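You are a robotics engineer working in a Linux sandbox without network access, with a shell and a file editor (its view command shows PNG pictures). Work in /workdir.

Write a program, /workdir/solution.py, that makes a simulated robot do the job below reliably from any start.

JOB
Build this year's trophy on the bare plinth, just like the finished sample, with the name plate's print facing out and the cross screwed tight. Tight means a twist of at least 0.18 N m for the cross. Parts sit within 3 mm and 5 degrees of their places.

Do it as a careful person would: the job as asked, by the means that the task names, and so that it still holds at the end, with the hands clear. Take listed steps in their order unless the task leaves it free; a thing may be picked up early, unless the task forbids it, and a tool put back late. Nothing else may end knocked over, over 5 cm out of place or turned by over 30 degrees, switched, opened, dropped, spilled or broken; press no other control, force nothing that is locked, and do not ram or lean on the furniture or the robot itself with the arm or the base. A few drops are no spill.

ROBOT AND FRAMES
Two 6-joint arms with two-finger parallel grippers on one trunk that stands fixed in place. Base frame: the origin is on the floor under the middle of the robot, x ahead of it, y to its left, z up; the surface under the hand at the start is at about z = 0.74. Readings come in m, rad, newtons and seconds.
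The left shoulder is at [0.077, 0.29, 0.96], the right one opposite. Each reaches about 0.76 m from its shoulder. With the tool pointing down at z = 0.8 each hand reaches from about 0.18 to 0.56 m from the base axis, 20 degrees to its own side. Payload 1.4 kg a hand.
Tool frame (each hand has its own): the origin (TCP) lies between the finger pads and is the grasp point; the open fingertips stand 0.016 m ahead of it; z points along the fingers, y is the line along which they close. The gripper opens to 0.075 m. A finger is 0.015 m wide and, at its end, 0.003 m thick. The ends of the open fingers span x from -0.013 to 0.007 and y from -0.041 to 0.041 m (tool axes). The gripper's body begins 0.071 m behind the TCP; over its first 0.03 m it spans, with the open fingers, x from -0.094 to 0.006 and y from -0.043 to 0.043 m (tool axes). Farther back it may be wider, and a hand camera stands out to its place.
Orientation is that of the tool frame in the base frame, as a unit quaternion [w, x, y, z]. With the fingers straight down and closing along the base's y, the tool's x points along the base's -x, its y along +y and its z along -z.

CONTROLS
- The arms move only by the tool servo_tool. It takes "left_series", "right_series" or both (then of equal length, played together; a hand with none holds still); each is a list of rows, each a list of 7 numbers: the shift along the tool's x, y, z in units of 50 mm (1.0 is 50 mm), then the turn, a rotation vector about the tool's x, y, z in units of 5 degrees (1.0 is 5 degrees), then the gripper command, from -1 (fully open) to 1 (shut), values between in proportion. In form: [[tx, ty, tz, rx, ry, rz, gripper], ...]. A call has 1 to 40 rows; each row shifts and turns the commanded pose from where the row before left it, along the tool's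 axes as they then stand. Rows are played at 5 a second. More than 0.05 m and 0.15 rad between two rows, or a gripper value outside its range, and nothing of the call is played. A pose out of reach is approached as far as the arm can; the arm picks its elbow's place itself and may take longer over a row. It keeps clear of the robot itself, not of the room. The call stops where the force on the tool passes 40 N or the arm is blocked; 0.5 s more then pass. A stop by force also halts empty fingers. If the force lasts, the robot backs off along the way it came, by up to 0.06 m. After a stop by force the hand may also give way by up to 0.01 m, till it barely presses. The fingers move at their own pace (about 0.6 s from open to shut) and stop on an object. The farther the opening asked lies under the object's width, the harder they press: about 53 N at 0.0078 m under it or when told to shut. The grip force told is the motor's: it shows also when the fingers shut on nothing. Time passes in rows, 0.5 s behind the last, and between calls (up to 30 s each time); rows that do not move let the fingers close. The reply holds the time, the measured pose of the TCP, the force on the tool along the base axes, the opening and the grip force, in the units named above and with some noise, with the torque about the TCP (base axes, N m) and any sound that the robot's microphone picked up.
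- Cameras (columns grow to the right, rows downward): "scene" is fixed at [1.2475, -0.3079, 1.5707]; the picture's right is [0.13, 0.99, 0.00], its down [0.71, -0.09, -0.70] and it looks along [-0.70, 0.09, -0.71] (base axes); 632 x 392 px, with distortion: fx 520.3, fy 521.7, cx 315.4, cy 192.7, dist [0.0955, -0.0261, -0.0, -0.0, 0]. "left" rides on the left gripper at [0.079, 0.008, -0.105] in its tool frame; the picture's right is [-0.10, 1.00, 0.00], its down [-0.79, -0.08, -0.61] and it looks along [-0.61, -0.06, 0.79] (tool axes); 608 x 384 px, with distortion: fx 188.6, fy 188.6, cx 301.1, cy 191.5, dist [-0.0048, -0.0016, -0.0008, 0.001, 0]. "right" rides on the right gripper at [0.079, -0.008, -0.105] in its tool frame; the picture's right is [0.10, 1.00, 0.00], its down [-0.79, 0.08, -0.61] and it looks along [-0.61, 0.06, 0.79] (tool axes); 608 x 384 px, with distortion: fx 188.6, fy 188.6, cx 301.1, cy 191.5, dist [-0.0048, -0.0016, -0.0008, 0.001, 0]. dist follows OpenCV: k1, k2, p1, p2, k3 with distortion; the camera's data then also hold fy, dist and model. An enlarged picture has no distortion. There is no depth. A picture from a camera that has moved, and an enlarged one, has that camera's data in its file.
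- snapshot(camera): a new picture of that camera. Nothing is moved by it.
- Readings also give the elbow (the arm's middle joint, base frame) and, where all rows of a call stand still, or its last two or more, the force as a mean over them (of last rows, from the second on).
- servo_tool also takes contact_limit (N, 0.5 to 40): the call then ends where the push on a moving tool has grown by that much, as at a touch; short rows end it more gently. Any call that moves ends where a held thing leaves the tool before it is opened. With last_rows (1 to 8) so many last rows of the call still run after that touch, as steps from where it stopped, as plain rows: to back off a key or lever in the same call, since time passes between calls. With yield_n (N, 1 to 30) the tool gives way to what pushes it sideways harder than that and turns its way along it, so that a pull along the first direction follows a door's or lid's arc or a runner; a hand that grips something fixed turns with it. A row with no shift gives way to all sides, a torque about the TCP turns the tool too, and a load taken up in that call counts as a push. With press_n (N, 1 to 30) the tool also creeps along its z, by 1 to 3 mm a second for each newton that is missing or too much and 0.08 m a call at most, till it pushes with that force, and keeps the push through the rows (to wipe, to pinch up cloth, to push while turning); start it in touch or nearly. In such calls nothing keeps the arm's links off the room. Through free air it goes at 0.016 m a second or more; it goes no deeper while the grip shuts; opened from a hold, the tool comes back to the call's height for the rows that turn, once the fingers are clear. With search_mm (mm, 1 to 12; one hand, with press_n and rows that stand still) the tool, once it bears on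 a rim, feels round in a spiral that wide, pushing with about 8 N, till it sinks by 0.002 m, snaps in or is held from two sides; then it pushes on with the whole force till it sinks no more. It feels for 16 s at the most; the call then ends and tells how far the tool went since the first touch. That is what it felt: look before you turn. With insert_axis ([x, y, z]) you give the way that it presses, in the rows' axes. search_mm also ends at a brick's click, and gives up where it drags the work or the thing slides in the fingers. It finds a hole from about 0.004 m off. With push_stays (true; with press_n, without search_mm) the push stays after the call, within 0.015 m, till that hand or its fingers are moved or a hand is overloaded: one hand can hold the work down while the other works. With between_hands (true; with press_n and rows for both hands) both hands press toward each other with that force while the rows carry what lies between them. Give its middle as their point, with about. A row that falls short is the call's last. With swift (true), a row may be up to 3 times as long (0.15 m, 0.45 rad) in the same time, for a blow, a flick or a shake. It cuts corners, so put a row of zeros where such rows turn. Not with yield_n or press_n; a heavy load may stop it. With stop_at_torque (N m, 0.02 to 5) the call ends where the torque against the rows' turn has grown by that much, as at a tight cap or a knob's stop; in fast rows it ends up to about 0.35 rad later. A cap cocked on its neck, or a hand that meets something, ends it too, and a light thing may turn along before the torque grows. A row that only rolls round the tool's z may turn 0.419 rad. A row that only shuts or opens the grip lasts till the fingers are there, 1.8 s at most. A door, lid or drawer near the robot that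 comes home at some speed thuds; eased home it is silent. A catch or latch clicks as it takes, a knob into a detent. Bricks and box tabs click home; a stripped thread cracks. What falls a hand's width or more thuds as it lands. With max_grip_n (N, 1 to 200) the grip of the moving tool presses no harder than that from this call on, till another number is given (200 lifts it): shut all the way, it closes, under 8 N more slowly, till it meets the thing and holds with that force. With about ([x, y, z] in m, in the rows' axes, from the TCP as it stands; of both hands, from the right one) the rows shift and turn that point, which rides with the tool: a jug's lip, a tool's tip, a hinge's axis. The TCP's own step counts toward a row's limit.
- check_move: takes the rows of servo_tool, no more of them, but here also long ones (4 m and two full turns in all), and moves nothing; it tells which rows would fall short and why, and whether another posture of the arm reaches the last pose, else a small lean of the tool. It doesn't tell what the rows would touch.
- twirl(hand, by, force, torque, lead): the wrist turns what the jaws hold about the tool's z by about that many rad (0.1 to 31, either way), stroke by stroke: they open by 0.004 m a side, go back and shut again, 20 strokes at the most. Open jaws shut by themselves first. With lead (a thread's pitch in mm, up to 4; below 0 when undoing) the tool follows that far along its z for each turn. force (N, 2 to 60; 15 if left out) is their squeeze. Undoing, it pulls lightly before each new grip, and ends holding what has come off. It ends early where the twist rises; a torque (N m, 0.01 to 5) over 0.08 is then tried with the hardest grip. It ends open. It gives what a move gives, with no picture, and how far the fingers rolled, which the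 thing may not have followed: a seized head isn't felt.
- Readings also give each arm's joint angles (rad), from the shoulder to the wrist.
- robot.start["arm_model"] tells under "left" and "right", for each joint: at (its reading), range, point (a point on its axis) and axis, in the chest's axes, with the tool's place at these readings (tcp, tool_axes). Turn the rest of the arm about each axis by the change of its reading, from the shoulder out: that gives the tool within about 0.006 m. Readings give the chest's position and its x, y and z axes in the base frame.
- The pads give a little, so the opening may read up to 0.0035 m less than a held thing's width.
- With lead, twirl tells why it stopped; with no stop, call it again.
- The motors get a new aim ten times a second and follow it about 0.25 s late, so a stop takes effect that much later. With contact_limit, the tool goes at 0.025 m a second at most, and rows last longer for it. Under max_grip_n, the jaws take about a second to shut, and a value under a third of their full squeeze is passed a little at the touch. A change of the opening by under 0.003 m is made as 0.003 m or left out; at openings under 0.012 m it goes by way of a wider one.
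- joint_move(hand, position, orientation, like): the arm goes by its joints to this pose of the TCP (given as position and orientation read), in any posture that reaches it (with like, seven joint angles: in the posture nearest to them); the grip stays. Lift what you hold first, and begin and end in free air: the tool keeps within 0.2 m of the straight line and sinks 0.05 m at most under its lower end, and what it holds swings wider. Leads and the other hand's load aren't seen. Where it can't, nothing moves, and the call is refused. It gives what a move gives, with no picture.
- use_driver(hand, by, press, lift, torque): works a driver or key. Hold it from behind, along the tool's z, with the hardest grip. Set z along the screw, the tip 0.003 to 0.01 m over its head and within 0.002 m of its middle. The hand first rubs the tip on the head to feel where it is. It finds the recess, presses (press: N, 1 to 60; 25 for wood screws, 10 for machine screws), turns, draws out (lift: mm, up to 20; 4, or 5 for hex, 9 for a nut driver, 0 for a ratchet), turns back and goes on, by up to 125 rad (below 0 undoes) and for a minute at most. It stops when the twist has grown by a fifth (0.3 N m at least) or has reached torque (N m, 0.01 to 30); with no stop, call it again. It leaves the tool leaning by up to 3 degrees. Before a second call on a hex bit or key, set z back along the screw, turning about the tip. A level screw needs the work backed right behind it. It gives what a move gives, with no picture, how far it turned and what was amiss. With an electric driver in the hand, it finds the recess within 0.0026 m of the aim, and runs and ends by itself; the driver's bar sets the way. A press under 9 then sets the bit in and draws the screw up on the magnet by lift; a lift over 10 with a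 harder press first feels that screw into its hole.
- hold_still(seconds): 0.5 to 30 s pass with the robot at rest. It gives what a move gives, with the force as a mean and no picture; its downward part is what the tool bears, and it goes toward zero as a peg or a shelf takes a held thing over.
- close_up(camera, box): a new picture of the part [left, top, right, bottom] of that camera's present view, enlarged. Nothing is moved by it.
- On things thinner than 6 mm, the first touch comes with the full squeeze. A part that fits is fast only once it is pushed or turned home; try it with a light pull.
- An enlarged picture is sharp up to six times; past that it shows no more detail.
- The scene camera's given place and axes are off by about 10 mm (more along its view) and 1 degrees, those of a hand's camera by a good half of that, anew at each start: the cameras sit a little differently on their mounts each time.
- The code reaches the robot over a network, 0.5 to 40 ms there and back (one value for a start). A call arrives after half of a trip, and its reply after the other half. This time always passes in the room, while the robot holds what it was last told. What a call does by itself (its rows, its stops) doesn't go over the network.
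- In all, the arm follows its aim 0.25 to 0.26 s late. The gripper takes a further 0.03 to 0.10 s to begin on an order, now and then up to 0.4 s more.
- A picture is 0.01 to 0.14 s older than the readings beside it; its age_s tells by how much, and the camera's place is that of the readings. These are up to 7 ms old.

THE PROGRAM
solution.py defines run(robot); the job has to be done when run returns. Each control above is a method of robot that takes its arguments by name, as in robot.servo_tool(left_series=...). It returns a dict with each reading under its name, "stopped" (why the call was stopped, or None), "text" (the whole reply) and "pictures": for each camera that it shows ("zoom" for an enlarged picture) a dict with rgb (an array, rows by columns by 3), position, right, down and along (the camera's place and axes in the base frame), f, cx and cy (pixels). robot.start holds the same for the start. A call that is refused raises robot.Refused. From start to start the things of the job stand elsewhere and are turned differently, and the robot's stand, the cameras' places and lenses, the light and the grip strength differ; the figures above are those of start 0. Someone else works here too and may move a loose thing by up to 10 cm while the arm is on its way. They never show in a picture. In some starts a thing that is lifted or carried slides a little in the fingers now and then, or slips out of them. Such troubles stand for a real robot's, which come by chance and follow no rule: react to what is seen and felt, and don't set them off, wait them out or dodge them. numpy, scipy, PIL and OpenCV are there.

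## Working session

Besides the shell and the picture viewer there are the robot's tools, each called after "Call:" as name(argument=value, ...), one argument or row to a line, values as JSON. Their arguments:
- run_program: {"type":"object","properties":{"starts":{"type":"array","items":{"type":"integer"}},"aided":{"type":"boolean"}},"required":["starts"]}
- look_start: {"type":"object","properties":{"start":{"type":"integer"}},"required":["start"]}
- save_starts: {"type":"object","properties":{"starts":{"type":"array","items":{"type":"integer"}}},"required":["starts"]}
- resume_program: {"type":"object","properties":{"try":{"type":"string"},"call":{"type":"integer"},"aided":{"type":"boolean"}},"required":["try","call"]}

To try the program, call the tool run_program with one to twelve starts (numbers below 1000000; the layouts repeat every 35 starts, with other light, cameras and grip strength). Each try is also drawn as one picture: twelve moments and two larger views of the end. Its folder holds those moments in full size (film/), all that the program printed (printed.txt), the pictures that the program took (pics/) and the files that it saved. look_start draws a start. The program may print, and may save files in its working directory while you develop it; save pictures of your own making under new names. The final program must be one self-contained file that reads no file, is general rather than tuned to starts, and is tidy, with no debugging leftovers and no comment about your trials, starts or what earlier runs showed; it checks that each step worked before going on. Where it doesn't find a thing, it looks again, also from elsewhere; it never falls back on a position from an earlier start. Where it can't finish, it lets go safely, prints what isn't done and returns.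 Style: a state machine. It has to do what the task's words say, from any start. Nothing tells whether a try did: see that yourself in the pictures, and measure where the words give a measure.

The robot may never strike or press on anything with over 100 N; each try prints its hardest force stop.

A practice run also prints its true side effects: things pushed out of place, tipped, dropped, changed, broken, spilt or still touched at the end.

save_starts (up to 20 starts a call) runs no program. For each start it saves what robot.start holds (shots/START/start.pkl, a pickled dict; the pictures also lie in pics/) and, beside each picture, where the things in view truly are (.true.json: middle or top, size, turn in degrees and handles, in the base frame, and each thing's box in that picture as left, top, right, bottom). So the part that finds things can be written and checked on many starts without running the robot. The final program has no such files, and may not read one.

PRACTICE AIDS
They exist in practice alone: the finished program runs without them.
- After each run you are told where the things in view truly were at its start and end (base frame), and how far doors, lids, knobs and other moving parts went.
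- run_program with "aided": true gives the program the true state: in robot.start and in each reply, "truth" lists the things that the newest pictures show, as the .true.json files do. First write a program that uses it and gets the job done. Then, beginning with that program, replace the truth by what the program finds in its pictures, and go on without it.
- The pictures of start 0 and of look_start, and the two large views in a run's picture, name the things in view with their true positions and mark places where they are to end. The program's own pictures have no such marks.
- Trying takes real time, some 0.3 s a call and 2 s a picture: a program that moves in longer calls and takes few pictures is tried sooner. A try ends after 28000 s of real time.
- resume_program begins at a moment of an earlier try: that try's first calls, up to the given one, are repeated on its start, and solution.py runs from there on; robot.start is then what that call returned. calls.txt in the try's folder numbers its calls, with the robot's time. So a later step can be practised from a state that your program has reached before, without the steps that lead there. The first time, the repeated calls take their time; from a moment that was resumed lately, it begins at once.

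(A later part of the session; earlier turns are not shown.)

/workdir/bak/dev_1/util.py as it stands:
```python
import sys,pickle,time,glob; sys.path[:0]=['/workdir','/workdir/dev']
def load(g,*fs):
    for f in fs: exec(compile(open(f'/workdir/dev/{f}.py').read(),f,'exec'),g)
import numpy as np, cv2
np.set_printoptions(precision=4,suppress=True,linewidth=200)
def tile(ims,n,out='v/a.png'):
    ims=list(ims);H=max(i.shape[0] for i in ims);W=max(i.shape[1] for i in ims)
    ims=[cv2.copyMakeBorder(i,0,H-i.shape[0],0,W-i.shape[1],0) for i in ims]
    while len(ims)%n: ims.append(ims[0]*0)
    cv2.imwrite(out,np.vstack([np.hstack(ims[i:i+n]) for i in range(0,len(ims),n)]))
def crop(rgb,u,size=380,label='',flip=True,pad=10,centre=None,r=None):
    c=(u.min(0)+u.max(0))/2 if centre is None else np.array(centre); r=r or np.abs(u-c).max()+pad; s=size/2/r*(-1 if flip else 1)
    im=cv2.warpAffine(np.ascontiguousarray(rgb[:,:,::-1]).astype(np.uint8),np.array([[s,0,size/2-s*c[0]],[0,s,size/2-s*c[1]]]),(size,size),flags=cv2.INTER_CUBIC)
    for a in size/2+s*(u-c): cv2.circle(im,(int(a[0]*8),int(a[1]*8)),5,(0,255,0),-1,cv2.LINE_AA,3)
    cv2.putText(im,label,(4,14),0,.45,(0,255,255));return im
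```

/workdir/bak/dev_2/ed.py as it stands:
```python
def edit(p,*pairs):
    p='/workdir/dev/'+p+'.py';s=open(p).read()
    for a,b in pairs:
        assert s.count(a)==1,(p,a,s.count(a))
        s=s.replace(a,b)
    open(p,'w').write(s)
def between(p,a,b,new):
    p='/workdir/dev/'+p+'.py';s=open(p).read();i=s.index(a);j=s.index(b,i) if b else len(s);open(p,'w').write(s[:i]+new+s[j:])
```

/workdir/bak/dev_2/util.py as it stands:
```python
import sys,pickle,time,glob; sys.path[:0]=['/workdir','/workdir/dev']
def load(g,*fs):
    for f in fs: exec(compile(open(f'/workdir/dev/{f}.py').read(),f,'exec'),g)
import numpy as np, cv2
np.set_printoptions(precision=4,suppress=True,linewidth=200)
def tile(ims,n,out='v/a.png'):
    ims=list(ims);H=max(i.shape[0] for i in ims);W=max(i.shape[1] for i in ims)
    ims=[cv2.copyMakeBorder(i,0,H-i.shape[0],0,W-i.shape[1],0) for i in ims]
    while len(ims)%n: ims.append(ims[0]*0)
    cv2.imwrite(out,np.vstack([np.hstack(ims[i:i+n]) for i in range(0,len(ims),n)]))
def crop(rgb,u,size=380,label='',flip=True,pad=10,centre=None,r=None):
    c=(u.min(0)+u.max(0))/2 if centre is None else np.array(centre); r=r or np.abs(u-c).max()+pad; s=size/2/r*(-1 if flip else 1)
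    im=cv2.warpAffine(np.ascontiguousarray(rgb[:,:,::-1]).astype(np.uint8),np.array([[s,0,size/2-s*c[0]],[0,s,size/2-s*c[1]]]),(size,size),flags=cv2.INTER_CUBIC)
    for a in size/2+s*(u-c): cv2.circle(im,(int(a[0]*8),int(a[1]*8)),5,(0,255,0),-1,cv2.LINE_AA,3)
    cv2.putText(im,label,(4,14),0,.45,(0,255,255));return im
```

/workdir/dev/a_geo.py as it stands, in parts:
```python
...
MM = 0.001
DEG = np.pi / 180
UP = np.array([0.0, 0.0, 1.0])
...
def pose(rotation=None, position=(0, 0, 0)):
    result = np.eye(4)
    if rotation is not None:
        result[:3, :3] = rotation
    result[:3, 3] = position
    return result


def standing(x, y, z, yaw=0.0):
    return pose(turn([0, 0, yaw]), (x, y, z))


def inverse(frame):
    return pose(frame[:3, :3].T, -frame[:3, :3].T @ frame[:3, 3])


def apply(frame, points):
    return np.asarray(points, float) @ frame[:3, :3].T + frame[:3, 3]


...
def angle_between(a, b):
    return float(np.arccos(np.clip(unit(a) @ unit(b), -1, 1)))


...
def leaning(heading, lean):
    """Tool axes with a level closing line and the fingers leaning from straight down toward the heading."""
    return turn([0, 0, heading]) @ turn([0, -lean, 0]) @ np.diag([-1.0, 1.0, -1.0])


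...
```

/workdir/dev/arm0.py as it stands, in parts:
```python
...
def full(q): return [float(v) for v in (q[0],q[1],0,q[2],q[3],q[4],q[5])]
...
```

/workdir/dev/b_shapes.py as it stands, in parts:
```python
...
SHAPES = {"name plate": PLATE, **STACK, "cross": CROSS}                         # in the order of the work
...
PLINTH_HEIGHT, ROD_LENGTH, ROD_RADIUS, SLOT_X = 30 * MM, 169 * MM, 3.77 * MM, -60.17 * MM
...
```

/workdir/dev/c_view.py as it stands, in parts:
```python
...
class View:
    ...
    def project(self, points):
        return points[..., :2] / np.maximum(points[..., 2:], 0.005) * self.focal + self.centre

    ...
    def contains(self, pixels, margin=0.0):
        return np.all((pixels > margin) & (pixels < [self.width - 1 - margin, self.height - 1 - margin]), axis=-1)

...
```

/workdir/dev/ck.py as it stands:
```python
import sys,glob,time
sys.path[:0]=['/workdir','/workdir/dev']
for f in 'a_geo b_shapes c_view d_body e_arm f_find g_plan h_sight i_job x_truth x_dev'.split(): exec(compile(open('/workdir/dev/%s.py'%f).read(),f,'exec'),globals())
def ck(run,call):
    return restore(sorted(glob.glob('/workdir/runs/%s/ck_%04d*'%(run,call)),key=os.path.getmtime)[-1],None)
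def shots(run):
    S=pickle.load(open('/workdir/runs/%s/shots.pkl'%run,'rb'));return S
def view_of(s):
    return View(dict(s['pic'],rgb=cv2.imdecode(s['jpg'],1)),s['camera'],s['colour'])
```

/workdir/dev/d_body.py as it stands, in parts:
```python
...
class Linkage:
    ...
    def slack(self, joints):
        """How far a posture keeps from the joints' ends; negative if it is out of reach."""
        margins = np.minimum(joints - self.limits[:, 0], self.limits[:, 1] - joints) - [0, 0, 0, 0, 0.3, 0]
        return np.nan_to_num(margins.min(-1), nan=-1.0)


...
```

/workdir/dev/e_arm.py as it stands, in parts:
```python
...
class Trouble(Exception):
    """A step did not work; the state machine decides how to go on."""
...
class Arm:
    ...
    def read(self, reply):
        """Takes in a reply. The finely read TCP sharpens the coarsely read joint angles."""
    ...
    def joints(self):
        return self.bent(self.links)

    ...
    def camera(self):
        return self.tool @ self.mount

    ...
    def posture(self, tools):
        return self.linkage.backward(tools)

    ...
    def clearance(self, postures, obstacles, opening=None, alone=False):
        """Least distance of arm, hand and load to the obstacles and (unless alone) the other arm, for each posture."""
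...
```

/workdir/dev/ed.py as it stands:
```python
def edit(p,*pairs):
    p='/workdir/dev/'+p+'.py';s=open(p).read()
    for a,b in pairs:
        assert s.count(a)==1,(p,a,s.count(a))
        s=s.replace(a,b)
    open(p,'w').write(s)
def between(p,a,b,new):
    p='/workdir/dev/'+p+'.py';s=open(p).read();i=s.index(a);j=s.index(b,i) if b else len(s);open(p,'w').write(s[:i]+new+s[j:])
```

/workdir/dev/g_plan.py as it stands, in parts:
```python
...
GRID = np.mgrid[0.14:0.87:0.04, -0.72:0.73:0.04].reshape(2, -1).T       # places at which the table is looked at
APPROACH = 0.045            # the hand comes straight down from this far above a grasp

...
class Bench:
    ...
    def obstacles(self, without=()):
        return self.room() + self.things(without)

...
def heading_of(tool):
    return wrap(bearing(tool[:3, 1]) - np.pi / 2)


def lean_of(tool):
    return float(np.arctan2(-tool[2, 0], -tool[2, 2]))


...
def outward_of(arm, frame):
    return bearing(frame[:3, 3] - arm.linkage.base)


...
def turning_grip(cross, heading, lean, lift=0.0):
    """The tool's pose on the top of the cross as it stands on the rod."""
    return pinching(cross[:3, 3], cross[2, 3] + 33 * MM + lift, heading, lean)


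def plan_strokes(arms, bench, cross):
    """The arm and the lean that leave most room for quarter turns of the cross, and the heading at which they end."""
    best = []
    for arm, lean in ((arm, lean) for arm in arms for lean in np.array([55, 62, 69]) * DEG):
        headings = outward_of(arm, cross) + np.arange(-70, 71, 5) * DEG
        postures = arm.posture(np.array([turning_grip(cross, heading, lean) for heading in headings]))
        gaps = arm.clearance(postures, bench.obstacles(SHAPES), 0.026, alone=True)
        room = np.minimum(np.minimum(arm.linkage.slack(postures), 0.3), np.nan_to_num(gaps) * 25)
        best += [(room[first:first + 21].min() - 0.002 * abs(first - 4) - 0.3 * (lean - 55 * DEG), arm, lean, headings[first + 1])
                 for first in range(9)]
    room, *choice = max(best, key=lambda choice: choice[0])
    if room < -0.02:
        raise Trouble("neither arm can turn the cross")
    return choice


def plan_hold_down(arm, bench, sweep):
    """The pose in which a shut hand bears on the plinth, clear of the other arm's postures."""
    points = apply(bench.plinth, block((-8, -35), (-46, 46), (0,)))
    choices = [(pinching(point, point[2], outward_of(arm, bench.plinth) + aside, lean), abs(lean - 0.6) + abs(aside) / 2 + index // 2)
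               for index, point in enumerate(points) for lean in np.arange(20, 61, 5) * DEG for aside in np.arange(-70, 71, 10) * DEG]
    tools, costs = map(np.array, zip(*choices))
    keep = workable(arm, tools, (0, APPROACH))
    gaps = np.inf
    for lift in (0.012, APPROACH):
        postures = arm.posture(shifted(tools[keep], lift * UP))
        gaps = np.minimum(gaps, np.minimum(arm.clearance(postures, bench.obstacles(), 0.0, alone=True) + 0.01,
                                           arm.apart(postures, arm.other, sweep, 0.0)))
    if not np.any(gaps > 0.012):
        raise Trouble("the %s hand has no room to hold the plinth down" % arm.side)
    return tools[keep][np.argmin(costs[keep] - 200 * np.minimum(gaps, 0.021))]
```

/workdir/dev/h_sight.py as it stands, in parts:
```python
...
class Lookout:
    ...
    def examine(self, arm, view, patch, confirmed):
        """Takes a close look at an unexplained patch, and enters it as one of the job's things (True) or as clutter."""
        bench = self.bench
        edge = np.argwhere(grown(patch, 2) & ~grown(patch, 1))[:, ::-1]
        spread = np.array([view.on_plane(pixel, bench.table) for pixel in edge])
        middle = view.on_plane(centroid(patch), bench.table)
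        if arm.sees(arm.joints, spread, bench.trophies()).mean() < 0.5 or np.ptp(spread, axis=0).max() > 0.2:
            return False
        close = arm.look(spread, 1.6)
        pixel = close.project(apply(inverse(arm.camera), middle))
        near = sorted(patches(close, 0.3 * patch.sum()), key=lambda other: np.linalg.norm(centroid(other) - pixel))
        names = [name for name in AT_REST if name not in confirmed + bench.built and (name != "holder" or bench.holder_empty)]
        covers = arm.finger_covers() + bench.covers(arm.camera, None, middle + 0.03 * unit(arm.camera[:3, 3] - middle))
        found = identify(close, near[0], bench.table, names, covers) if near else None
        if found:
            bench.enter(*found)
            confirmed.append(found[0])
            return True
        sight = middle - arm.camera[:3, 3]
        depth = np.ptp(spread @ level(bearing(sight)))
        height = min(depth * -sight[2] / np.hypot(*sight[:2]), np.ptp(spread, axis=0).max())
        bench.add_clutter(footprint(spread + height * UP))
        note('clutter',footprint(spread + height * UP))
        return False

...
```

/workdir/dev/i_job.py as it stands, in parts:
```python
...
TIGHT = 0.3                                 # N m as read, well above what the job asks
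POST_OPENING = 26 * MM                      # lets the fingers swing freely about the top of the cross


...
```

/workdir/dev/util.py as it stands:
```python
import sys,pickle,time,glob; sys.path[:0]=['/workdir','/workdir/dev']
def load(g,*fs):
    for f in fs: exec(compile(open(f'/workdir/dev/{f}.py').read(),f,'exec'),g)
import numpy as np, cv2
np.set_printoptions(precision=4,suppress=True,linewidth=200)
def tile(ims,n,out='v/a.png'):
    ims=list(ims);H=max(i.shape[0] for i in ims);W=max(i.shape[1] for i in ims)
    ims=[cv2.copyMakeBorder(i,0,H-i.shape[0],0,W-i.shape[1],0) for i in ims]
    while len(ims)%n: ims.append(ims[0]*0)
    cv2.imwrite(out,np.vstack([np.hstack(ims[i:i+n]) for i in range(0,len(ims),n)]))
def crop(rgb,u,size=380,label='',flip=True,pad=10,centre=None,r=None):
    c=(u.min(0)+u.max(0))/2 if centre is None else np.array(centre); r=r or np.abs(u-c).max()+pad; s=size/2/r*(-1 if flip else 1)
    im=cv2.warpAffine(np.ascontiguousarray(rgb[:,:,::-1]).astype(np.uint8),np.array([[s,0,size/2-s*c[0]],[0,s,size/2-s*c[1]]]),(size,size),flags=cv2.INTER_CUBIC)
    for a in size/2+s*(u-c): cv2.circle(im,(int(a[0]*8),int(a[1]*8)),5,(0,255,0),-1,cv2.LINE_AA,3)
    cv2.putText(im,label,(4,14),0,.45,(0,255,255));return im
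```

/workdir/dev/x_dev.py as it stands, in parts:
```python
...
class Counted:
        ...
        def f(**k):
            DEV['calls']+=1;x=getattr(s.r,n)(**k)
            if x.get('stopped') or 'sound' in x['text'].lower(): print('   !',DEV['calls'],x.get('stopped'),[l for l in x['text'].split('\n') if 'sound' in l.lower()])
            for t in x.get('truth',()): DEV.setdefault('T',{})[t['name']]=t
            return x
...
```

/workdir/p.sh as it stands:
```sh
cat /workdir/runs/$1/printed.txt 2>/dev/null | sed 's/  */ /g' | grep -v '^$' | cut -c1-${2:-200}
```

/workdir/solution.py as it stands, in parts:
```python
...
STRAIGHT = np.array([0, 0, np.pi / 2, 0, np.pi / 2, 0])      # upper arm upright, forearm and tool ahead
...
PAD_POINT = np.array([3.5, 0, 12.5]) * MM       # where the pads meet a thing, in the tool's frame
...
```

View /workdir/v/a.png

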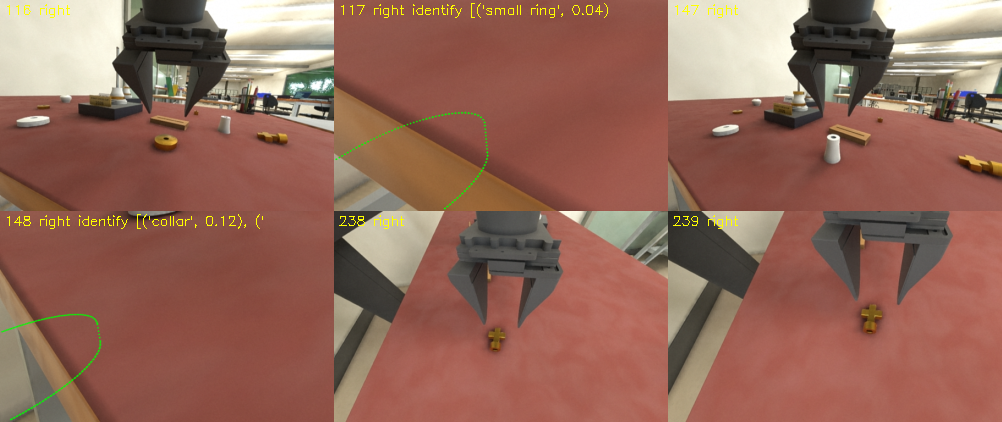

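```bash
cd /workdir && for s in 0 1 9 12; do echo start $s; sh p.sh 034_start$s 220 | sed -n '/INSERT_PLATE/,/CHOOSE/p' | grep -v settle | sed 's/slot \([0-9.]*\) \[.*\] \([0-9.]*\) miss/\1 \2/' | awk '{printf "%s\n",$0}' | tail -9 | cut -c1-120; done
```

```text
start 0
277[56] 0.85 0.81 [-4.78 -0.58 0.81 -4.01 13.26 -8.06]
302[57] 0.98 0.88 [ 0.99 -0.19 1.3 -18.23 6.41 -32.74]
325[58] 0.99 0.92 [ -1.09 -0.49 4.07 -22.63 47.96 -36.08]
350[59] 0.92 0.94 [ 1.86 0.09 4.3 10.8 -44.32 37.16]
375[60] 0.85 0.91 [ -1.34 -0.23 3.16 21.5 -15.08 -6.49]
402[61] 0.67 0.93 [ 0.02 -0.07 -6.9 18.65 -26.9 0.2 ]
408[62] plinth 0.96 [-1.82 -2.79 0.62 -1.66 1.65 -5.45]
409[63] measure name plate 0.85 0.78 [-1.9 -0.1 -0.6 9. 79.1 15.5]
409[63] == CHOOSE name plate
start 1
285[56] 0.92 0.93 [ 1.11 0.07 3.17 -19.63 4.87 -0.85]
302[57] 0.86 0.92 [ -0.6 -0.22 3.22 -21.03 23.29 -0.18]
329[58] 0.85 0.93 [ 0.99 1.55 2.59 -16.42 11.57 -0.21]
332[59] 0.90 0.93 [ 1. 0.62 2.12 -6.17 -5.77 -0.85]
357[60] 0.91 0.94 [ -0.38 -0.27 2.65 -11.54 11.38 2.89]
360[61] 0.88 0.94 [ 0.46 -0.23 -6.24 -17.24 -6.5 -3.41]
366[62] plinth 0.98 [-0.67 -0.54 -1.99 -0.84 1.44 -0.13]
367[63] measure name plate 0.86 0.90 [ 0.3 0.4 0.2 12.1 -28.1 -2.7]
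367[63] == CHOOSE name plate
start 9
123[44] 0.99 0.93 [-0.26 -0.98 5.47 -1.17 6.17 -6.65]
148[45] 0.90 0.90 [-1.58 0.78 4.26 1.29 14.28 2.92]
173[46] 1.00 0.90 [ 1.24 0.14 0.83 -5.04 15.27 3.89]
198[47] 1.00 0.88 [ -0.75 -0.85 2.24 -6.68 62.22 -10.92]
211[48] 0.98 0.88 [-0.32 0.93 3.15 7.19 25.16 13.12]
236[49] 0.50 0.95 [ 0.03 -0.82 -8.08 2.5 26.99 0.71]
242[50] plinth 0.94 [-1.74 -1.68 -1.29 -0.35 -1.29 -1.67]
243[51] measure name plate 0.86 0.78 [-0.9 -0.4 -0.2 8.7 42.3 15.5]
243[51] == CHOOSE name plate
start 12
257[54] 0.97 0.88 [-0.66 -1.08 -0.22 -5.41 15.1 -1.86]
266[55] 0.94 0.93 [ 0.75 0.09 4.48 3.46 -24.71 20.61]
291[56] 0.95 0.93 [ 0.47 -1. 4.37 12.88 -38.33 9.97]
316[57] 0.86 0.89 [-1.48 -1.63 3.37 27.55 4.42 0.77]
341[58] 0.82 0.89 [-0.27 0.18 3.01 31.39 16.48 -9.24]
368[59] 0.64 0.96 [-0.64 -0.47 -6.79 20.68 22.03 -1.3 ]
374[60] plinth 0.98 [-2.33 -1.34 0.29 1.73 -0.69 -3.63]
375[61] measure name plate 0.88 0.79 [-1.8 -0.1 -0.3 -1.9 66.9 1.3]
375[61] == CHOOSE name plate
```

```bash
cd /workdir && python3 - <<'EOF'
import sys;sys.path.insert(0,'dev')
from ed import *
edit('d_body',('''        """How far a posture keeps from the joints' ends; negative if it is out of reach."""
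        margins = np.minimum(joints - self.limits[:, 0], self.limits[:, 1] - joints) - [0, 0, 0, 0, 0.3, 0]
        return np.nan_to_num(margins.min(-1), nan=-1.0)
''','''        """How far a posture keeps from the joints' ends (rad) and from full stretch (dm); negative if out of reach."""
        margins = np.minimum(joints - self.limits[:, 0], self.limits[:, 1] - joints) - [0, 0, 0, 0, 0.3, 0]
        upper, fore = np.diff(self.points[1:4], axis=0)
        bend = angle_between(upper, fore) - (joints[..., 2] - STRAIGHT[2])
        stretch = 10 * (np.linalg.norm(upper) + np.linalg.norm(fore)) * (0.995 - np.cos(bend / 2))
        return np.nan_to_num(np.minimum(margins.min(-1), stretch), nan=-1.0)
'''))
between('g_plan',"def plan_strokes(","def plan_hold_down",'''def plan_strokes(arms, bench, cross):
    """The arm, the lean and the range of headings that leave most room for quarter turns of the cross."""
    best = []
    for arm, lean in ((arm, lean) for arm in arms for lean in np.array([55, 62, 69]) * DEG):
        headings = outward_of(arm, cross) + np.arange(-70, 71, 5) * DEG
        postures = arm.posture(np.array([turning_grip(cross, heading, lean) for heading in headings]))
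        gaps = arm.clearance(postures, bench.obstacles(SHAPES), POST_OPENING, alone=True)
        room = np.minimum(np.minimum(2 * arm.linkage.slack(postures), 0.3), np.nan_to_num(gaps) * 25)
        best += [(room[low:low + 21].min() - 0.002 * abs(low - 4) - 0.3 * (lean - 55 * DEG), arm, lean, headings[low:low + 21])
                 for low in range(9)]
    room, *choice = max(best, key=lambda choice: choice[0])
    if room < -0.08:
        raise Trouble("neither arm can turn the cross")
    return choice


''')
edit('g_plan',("APPROACH = 0.045 ","POST_OPENING = 26 * MM      # lets the fingers swing freely about the top of the cross\nAPPROACH = 0.045 "))
edit('i_job',("POST_OPENING = 26 * MM                      # lets the fingers swing freely about the top of the cross\n",""))
edit('h_sight',('''        sight = middle - arm.camera[:3, 3]
''','''        if not view.contains(edge, 1).all() or view.maps["table"][edge[:, 1], edge[:, 0]].mean() < 0.55:
            return False
        sight = middle - arm.camera[:3, 3]
'''))
EOF
cat > dev/t45.py <<'EOF'
from ck import *
J=ck('034_start9',1343);B=J.bench;B.clutter=[]
A=J.arms[0];q=A.joints.copy()
for r in np.arange(.60,.70,.01):
    q=A.posture(pose(leaning(0,.8),(r,.29,.8)));print('%.2f %.2f %.3f'%(r,q[2],A.linkage.slack(q)),end=' | ')
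cross=standing(*apply(B.plinth,(ROD_LENGTH-.002)*UP));arm,lean,hs=plan_strokes(J.arms,B,cross);print(arm.side,lean/DEG,hs[[0,-1]]/DEG)
sw=arm.posture(np.array([turning_grip(cross,h,lean) for h in hs[::5]]));print(arm.linkage.slack(sw));arm.opening=.026
t=plan_hold_down(arm.other,B,sw);print(apply(inverse(B.plinth)@t,PAD_POINT),lean_of(t)/DEG,heading_of(t)/DEG)
EOF
OMP_NUM_THREADS=1 python3 dev/t45.py| sed 's/  */ /g'; cat dev/t28.py | head -30
```

```text
0.60 1.72 0.849 | 0.61 1.66 0.934 | 0.62 1.60 1.026 | 0.63 1.54 1.125 | 0.64 1.47 1.163 | 0.65 1.41 1.128 | 0.66 1.33 1.091 | 0.67 1.26 1.052 | 0.68 1.18 1.010 | 0.69 1.09 0.964 | right 55.0 [-21.17 78.83]
[0.42 0.81 1.23 0.79 0.43]
[-0.01 0.05 0. ] 55.0 -70.81700476193176
from util import *
import lay
def note(*a,**k): pass
load(globals(),'a_geo','b_shapes','c_view','d_body','e_arm','f_find','g_plan','x_truth')
class R: pass
for s in map(int,sys.argv[1:]) if sys.argv[1:] else range(35):
    T=lay.truth(s)
    if 'bare plinth' not in T: T['bare plinth']=dict(centre=[.57,-.01 if s==9 else -.11,.84],yaw=-90)
    r=R();r.start=lay.start(s);arms=[Arm(r,x) for x in('left','right')];arms[0].other,arms[1].other=arms[::-1];B=Bench();fill(B,T,True);out=[]
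    t0=time.time()
    for n in SHAPES:
        F=B.loose[n]
        for k in range(3):
            g=plan_grasps(arms,B,n,F)
            if not g: out.append(n[:7]+':NONE');break
            g=g[0];t=F@inverse(g.hold);out.append('%s%s%.0f'%('' if g.direct else '*',g.arm.side[0],lean_of(t)/DEG)+('(%.0f)'%(g.cost%20) if g.cost%20>5 else ''))
            if g.direct: break
            g.arm.opening=g.opening-.016
            try: F=plan_relay(g.arm,B,n,g.hold,F);out.append('->(%.2f %.2f)'%tuple(F[:2,3]))
            except Trouble as e: out.append(str(e));break
        if n=='name plate': B.loose['holder']=B.loose[n]
        del B.loose[n];B.built.append(n)
    c=B.plinth@goal_on_plinth('cross')
    try:
        A,l,h=plan_strokes(arms,B,c);A.opening=.026;out.append('| %s%.0f %.0f'%(A.side[0],l/DEG,(h-outward_of(A,c))/DEG))
        t=plan_hold_down(A.other,B,A.posture(np.array([turning_grip(c,h+k*45*DEG,l) for k in range(3)])));out.append('hold %.0f %.0f %s'%(lean_of(t)/DEG,(heading_of(t)-outward_of(A.other,c))/DEG,np.round(apply(inverse(B.plinth)@t,PAD_POINT)[:2]/MM)))
    except Trouble as e: out.append(str(e))
    print(s,' '.join(out),'%.1fs'%(time.time()-t0))
```

```bash
cd /workdir && sed -i 's/bend = angle_between(upper, fore) - (joints\[..., 2\] - STRAIGHT\[2\])/bend = angle_between(upper, fore) + joints[..., 2] - STRAIGHT[2]/' dev/d_body.py && sed -i 's/np.arange(.60,.70,.01)/np.arange(.70,.78,.01)/' dev/t45.py && OMP_NUM_THREADS=1 python3 dev/t45.py| sed 's/  */ /g'; python3 - <<'EOF'
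s=open('/workdir/dev/t28.py').read()
s=s.replace("A,l,h=plan_strokes(arms,B,c);","A,l,hs=plan_strokes(arms,B,c);h=hs[0];").replace("[turning_grip(c,h+k*45*DEG,l) for k in range(3)]","[turning_grip(c,h,l) for h in hs[::5]]")
open('/workdir/dev/t28.py','w').write(s)
EOF
(OMP_NUM_THREADS=1 timeout 560 python3 dev/t28.py $(seq 0 2 34) > v/t28a.txt &  OMP_NUM_THREADS=1 timeout 560 python3 dev/t28.py $(seq 1 2 34) > v/t28b.txt; wait); sort -n v/t28a.txt v/t28b.txt
```

```text
0.70 0.99 0.329 | 0.71 0.87 0.229 | 0.72 0.73 0.129 | 0.73 0.53 0.030 | 0.74 nan -1.000 | 0.75 nan -1.000 | 0.76 nan -1.000 | 0.77 nan -1.000 | 0.78 nan -1.000 | right 62.0 [-21.17 78.83]
[0.22 0.76 0.99 0.74 0.22]
[-0.01 0.05 0. ] 59.99999999999999 -70.81700476193176
0 r39 r45 l42 l45 r45 r45 l42 l45 l51 l45 l-0 | l55 -50 hold 55 40 [ -8. -46.] 6.4s
1 r15 r42 r54 l45 r42 l45 l45 l39 r45 l45 r-6 | l55 -50 hold 55 30 [ -8. -46.] 9.4s
2 r39 r42 l45 l45 r45 r42 l45 l45 r45 l45 r-6 | r55 -50 hold 55 -40 [-8. 46.] 7.3s
3 r39 r45 r45 l45 r45 r45 r45 r36 r45 l45 *r-6 ->(0.36 0.09) l-6 | l55 -50 hold 55 30 [ -8. -46.] 11.0s
4 r39 r45 l42 l45 r45 l42 l45 l45 r45 l45 *r45 ->(0.33 -0.03) l-6 | l55 -50 hold 55 40 [ -8. -46.] 11.2s
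5 r39 l45 r45 l45 l42 r45 l45 l45 l45 r45 r-3 | l55 -50 hold 55 30 [ -8. -46.] 8.6s
6 r39 r42 r42 l45 r45 r45 l45 l45 r45 l45 *r30 ->(0.40 -0.47) r-6 | l55 -50 hold 55 30 [ -8. -46.] 10.7s
7 r42 r45 l45 l45 l45 r57 l45 r45 r45 l45 r-15 | l55 -50 hold 55 40 [ -8. -46.] 6.7s
8 r39 r45 l39 l45 r45 r45 l45 r45 l45 l45 *l30 ->(0.44 0.40) l-6 | l55 -50 hold 55 30 [ -8. -46.] 11.1s
9 r39 r45 l45 l48 r45 r45 l45 l45 r45 l45 r-6 | l62 -50 hold 60 40 [ -8. -46.] 6.1s
10 r39 r45 r45 l45 r45 r45 l45 l45 r45 r45 *l27 ->(0.29 0.02) r-6 | l55 -50 hold 55 40 [ -8. -46.] 8.1s
11 r39 r42 l45 l45 r45 r45 l45 r45 r45 l45 r-6 | l55 -50 hold 55 30 [ -8. -46.] 9.4s
12 r39 r45 r45 l45 r45 r45 l45 l45 r45 l45 *r30 ->(0.44 -0.36) r-6 | l55 -50 hold 55 40 [ -8. -46.] 7.4s
13 r39 r42 l42 l45 l36 r45 l45 l45 r42 l45 *l0 ->(0.33 0.03) r-6 | l55 -50 hold 55 30 [ -8. -46.] 7.9s
14 r15 r45 r42 l45 r45 l45 l45 l45 r45 l51 r-6 | l55 -50 hold 55 20 [ -8. -46.] 6.8s
15 r18 r45 r39 l45 *r-3(11) ->(0.42 -0.48) r45 r45 r45 l45 r45 l45 *r-6 ->(0.33 -0.15) r-6 | l55 -50 hold 55 30 [ -8. -46.] 13.5s
16 r39 r45 l42 r45 r45 r45 r45 l45 r45 r45 *l-3 ->(0.44 0.28) l-6 | l55 -50 hold 55 40 [ -8. -46.] 6.8s
17 r15 r42 l42 l45 r42 l57(8) r54(6) l45 l42 r48(7) *r-6 ->(0.36 0.12) l-6 | l55 -50 hold 55 30 [ -8. -46.] 9.7s
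18 r39 r45 l48 r45 r45 r45 r45 l48 r45 r42 r-6 | r55 -50 hold 55 -40 [-8. 46.] 5.0s
19 r39 r45 l42 l45 l45 r45 l45 l45 r45 l45 l-6 | l55 -50 hold 55 30 [ -8. -46.] 6.1s
20 r39 r45 l45 l45 r45 r45 r45 l45 r42 l45 l-15 | l55 -50 hold 55 40 [ -8. -46.] 7.2s
21 r39 r45 l42 r45 r45 r45 l45 l42 l45 l45 r-9 | l55 -50 hold 55 30 [ -8. -46.] 5.9s
22 r39 r45 l45 l45 r45 r45 l45 r45 l45 l45 r-6 | l55 -50 hold 55 30 [ -8. -46.] 7.0s
23 r39 r45 l45 l45 l45 r45 l45 l42 r45 l45 *l6 ->(0.44 0.36) l-6 | l55 -50 hold 55 30 [ -8. -46.] 7.1s
24 r39 r45 l45 l45 r45 r45 l45 l45 r42 l45 l-3 | l55 -50 hold 55 30 [ -8. -46.] 4.5s
25 r39 r45 l45 l45 r45 r45 l45 l45 r45 l45 *l24 ->(0.26 0.06) r-6 | l55 -50 hold 55 30 [ -8. -46.] 6.6s
26 r39 r42 l45 l45 r45 r45 l45 r45 r45 l45 *r3 ->(0.36 0.09) l-6 | l55 -50 hold 55 30 [ -8. -46.] 8.5s
27 r39 r45 l42 r51 r42 r45 l45 l45 r45 r45 r-6 | l55 -50 hold 55 30 [ -8. -46.] 6.2s
28 r39 l45 l42 l45 r45 r45 l42 l45 r39 l45 *r-6 ->(0.36 0.09) l-6 | l55 -50 hold 55 30 [ -8. -46.] 7.5s
29 r42 r45 l45 l45 r45 r45 l45 l45 r45 r39 *r36 ->(0.40 0.13) l-6 | r55 -50 hold 55 -40 [-8. 46.] 6.8s
30 r39 l45 r42 r45 r45 r45 l45 l45 r45 l45 r-6 | l55 -50 hold 55 30 [ -8. -46.] 8.3s
31 r39 r45 r45 r45 r45 stem:NONE r45 r45 r45 r48 *r30 ->(0.40 0.09) l-6 | r55 -50 hold 60 -40 [-8. 46.] 8.7s
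32 r39 r45 r45 l45 r45 r45 l45 l45 r45 l45 r-6 | l55 -50 hold 55 30 [ -8. -46.] 5.6s
33 r39 r45 l45 l45 l45 l42 l45 l45 r45 l45 l-6(7) | l55 -50 hold 55 40 [ -8. -46.] 8.0s
34 r39 l45 l45 l45 r45 r45 l45 l45 r45 r45 r-6 | l55 -50 hold 55 30 [ -8. -46.] 7.4s
```

```bash
cd /workdir && cat > dev/t46.py <<'EOF'
from ck import *
from util import tile
def face(view,frame,side=-1):
    y,z=np.meshgrid(np.linspace(31,-31,186),np.linspace(32,11,63))
    at=view.project(apply(frame,np.stack([np.full(y.shape,1.5*side),y,z],-1)*MM)).astype(np.float32)
    return cv2.remap(view.rgb,at[...,0],at[...,1],cv2.INTER_LINEAR)
ims=[]
for s in (0,1,9,12):
    S=shots('034_start%d'%s);k=0
    for i,x in enumerate(S):
        if x['notes'] and 'measure name plate' in x['notes'][0] and k<4:
            k+=1;v=view_of(x);f=face(v,x['fits'][0][1]);g=np.log(f[...,0]+6);d=cv2.morphologyEx(g,cv2.MORPH_BLACKHAT,np.ones((9,9)))
            im=cv2.resize(f[...,::-1].astype(np.uint8),None,fx=1.6,fy=1.6);cv2.putText(im,'%.2f'%(d>.25).mean(),(2,12),0,.45,(255,255,255));ims.append(im)
tile(ims,4)
EOF
OMP_NUM_THREADS=1 python3 dev/t46.py
```

```text
(no output)
```

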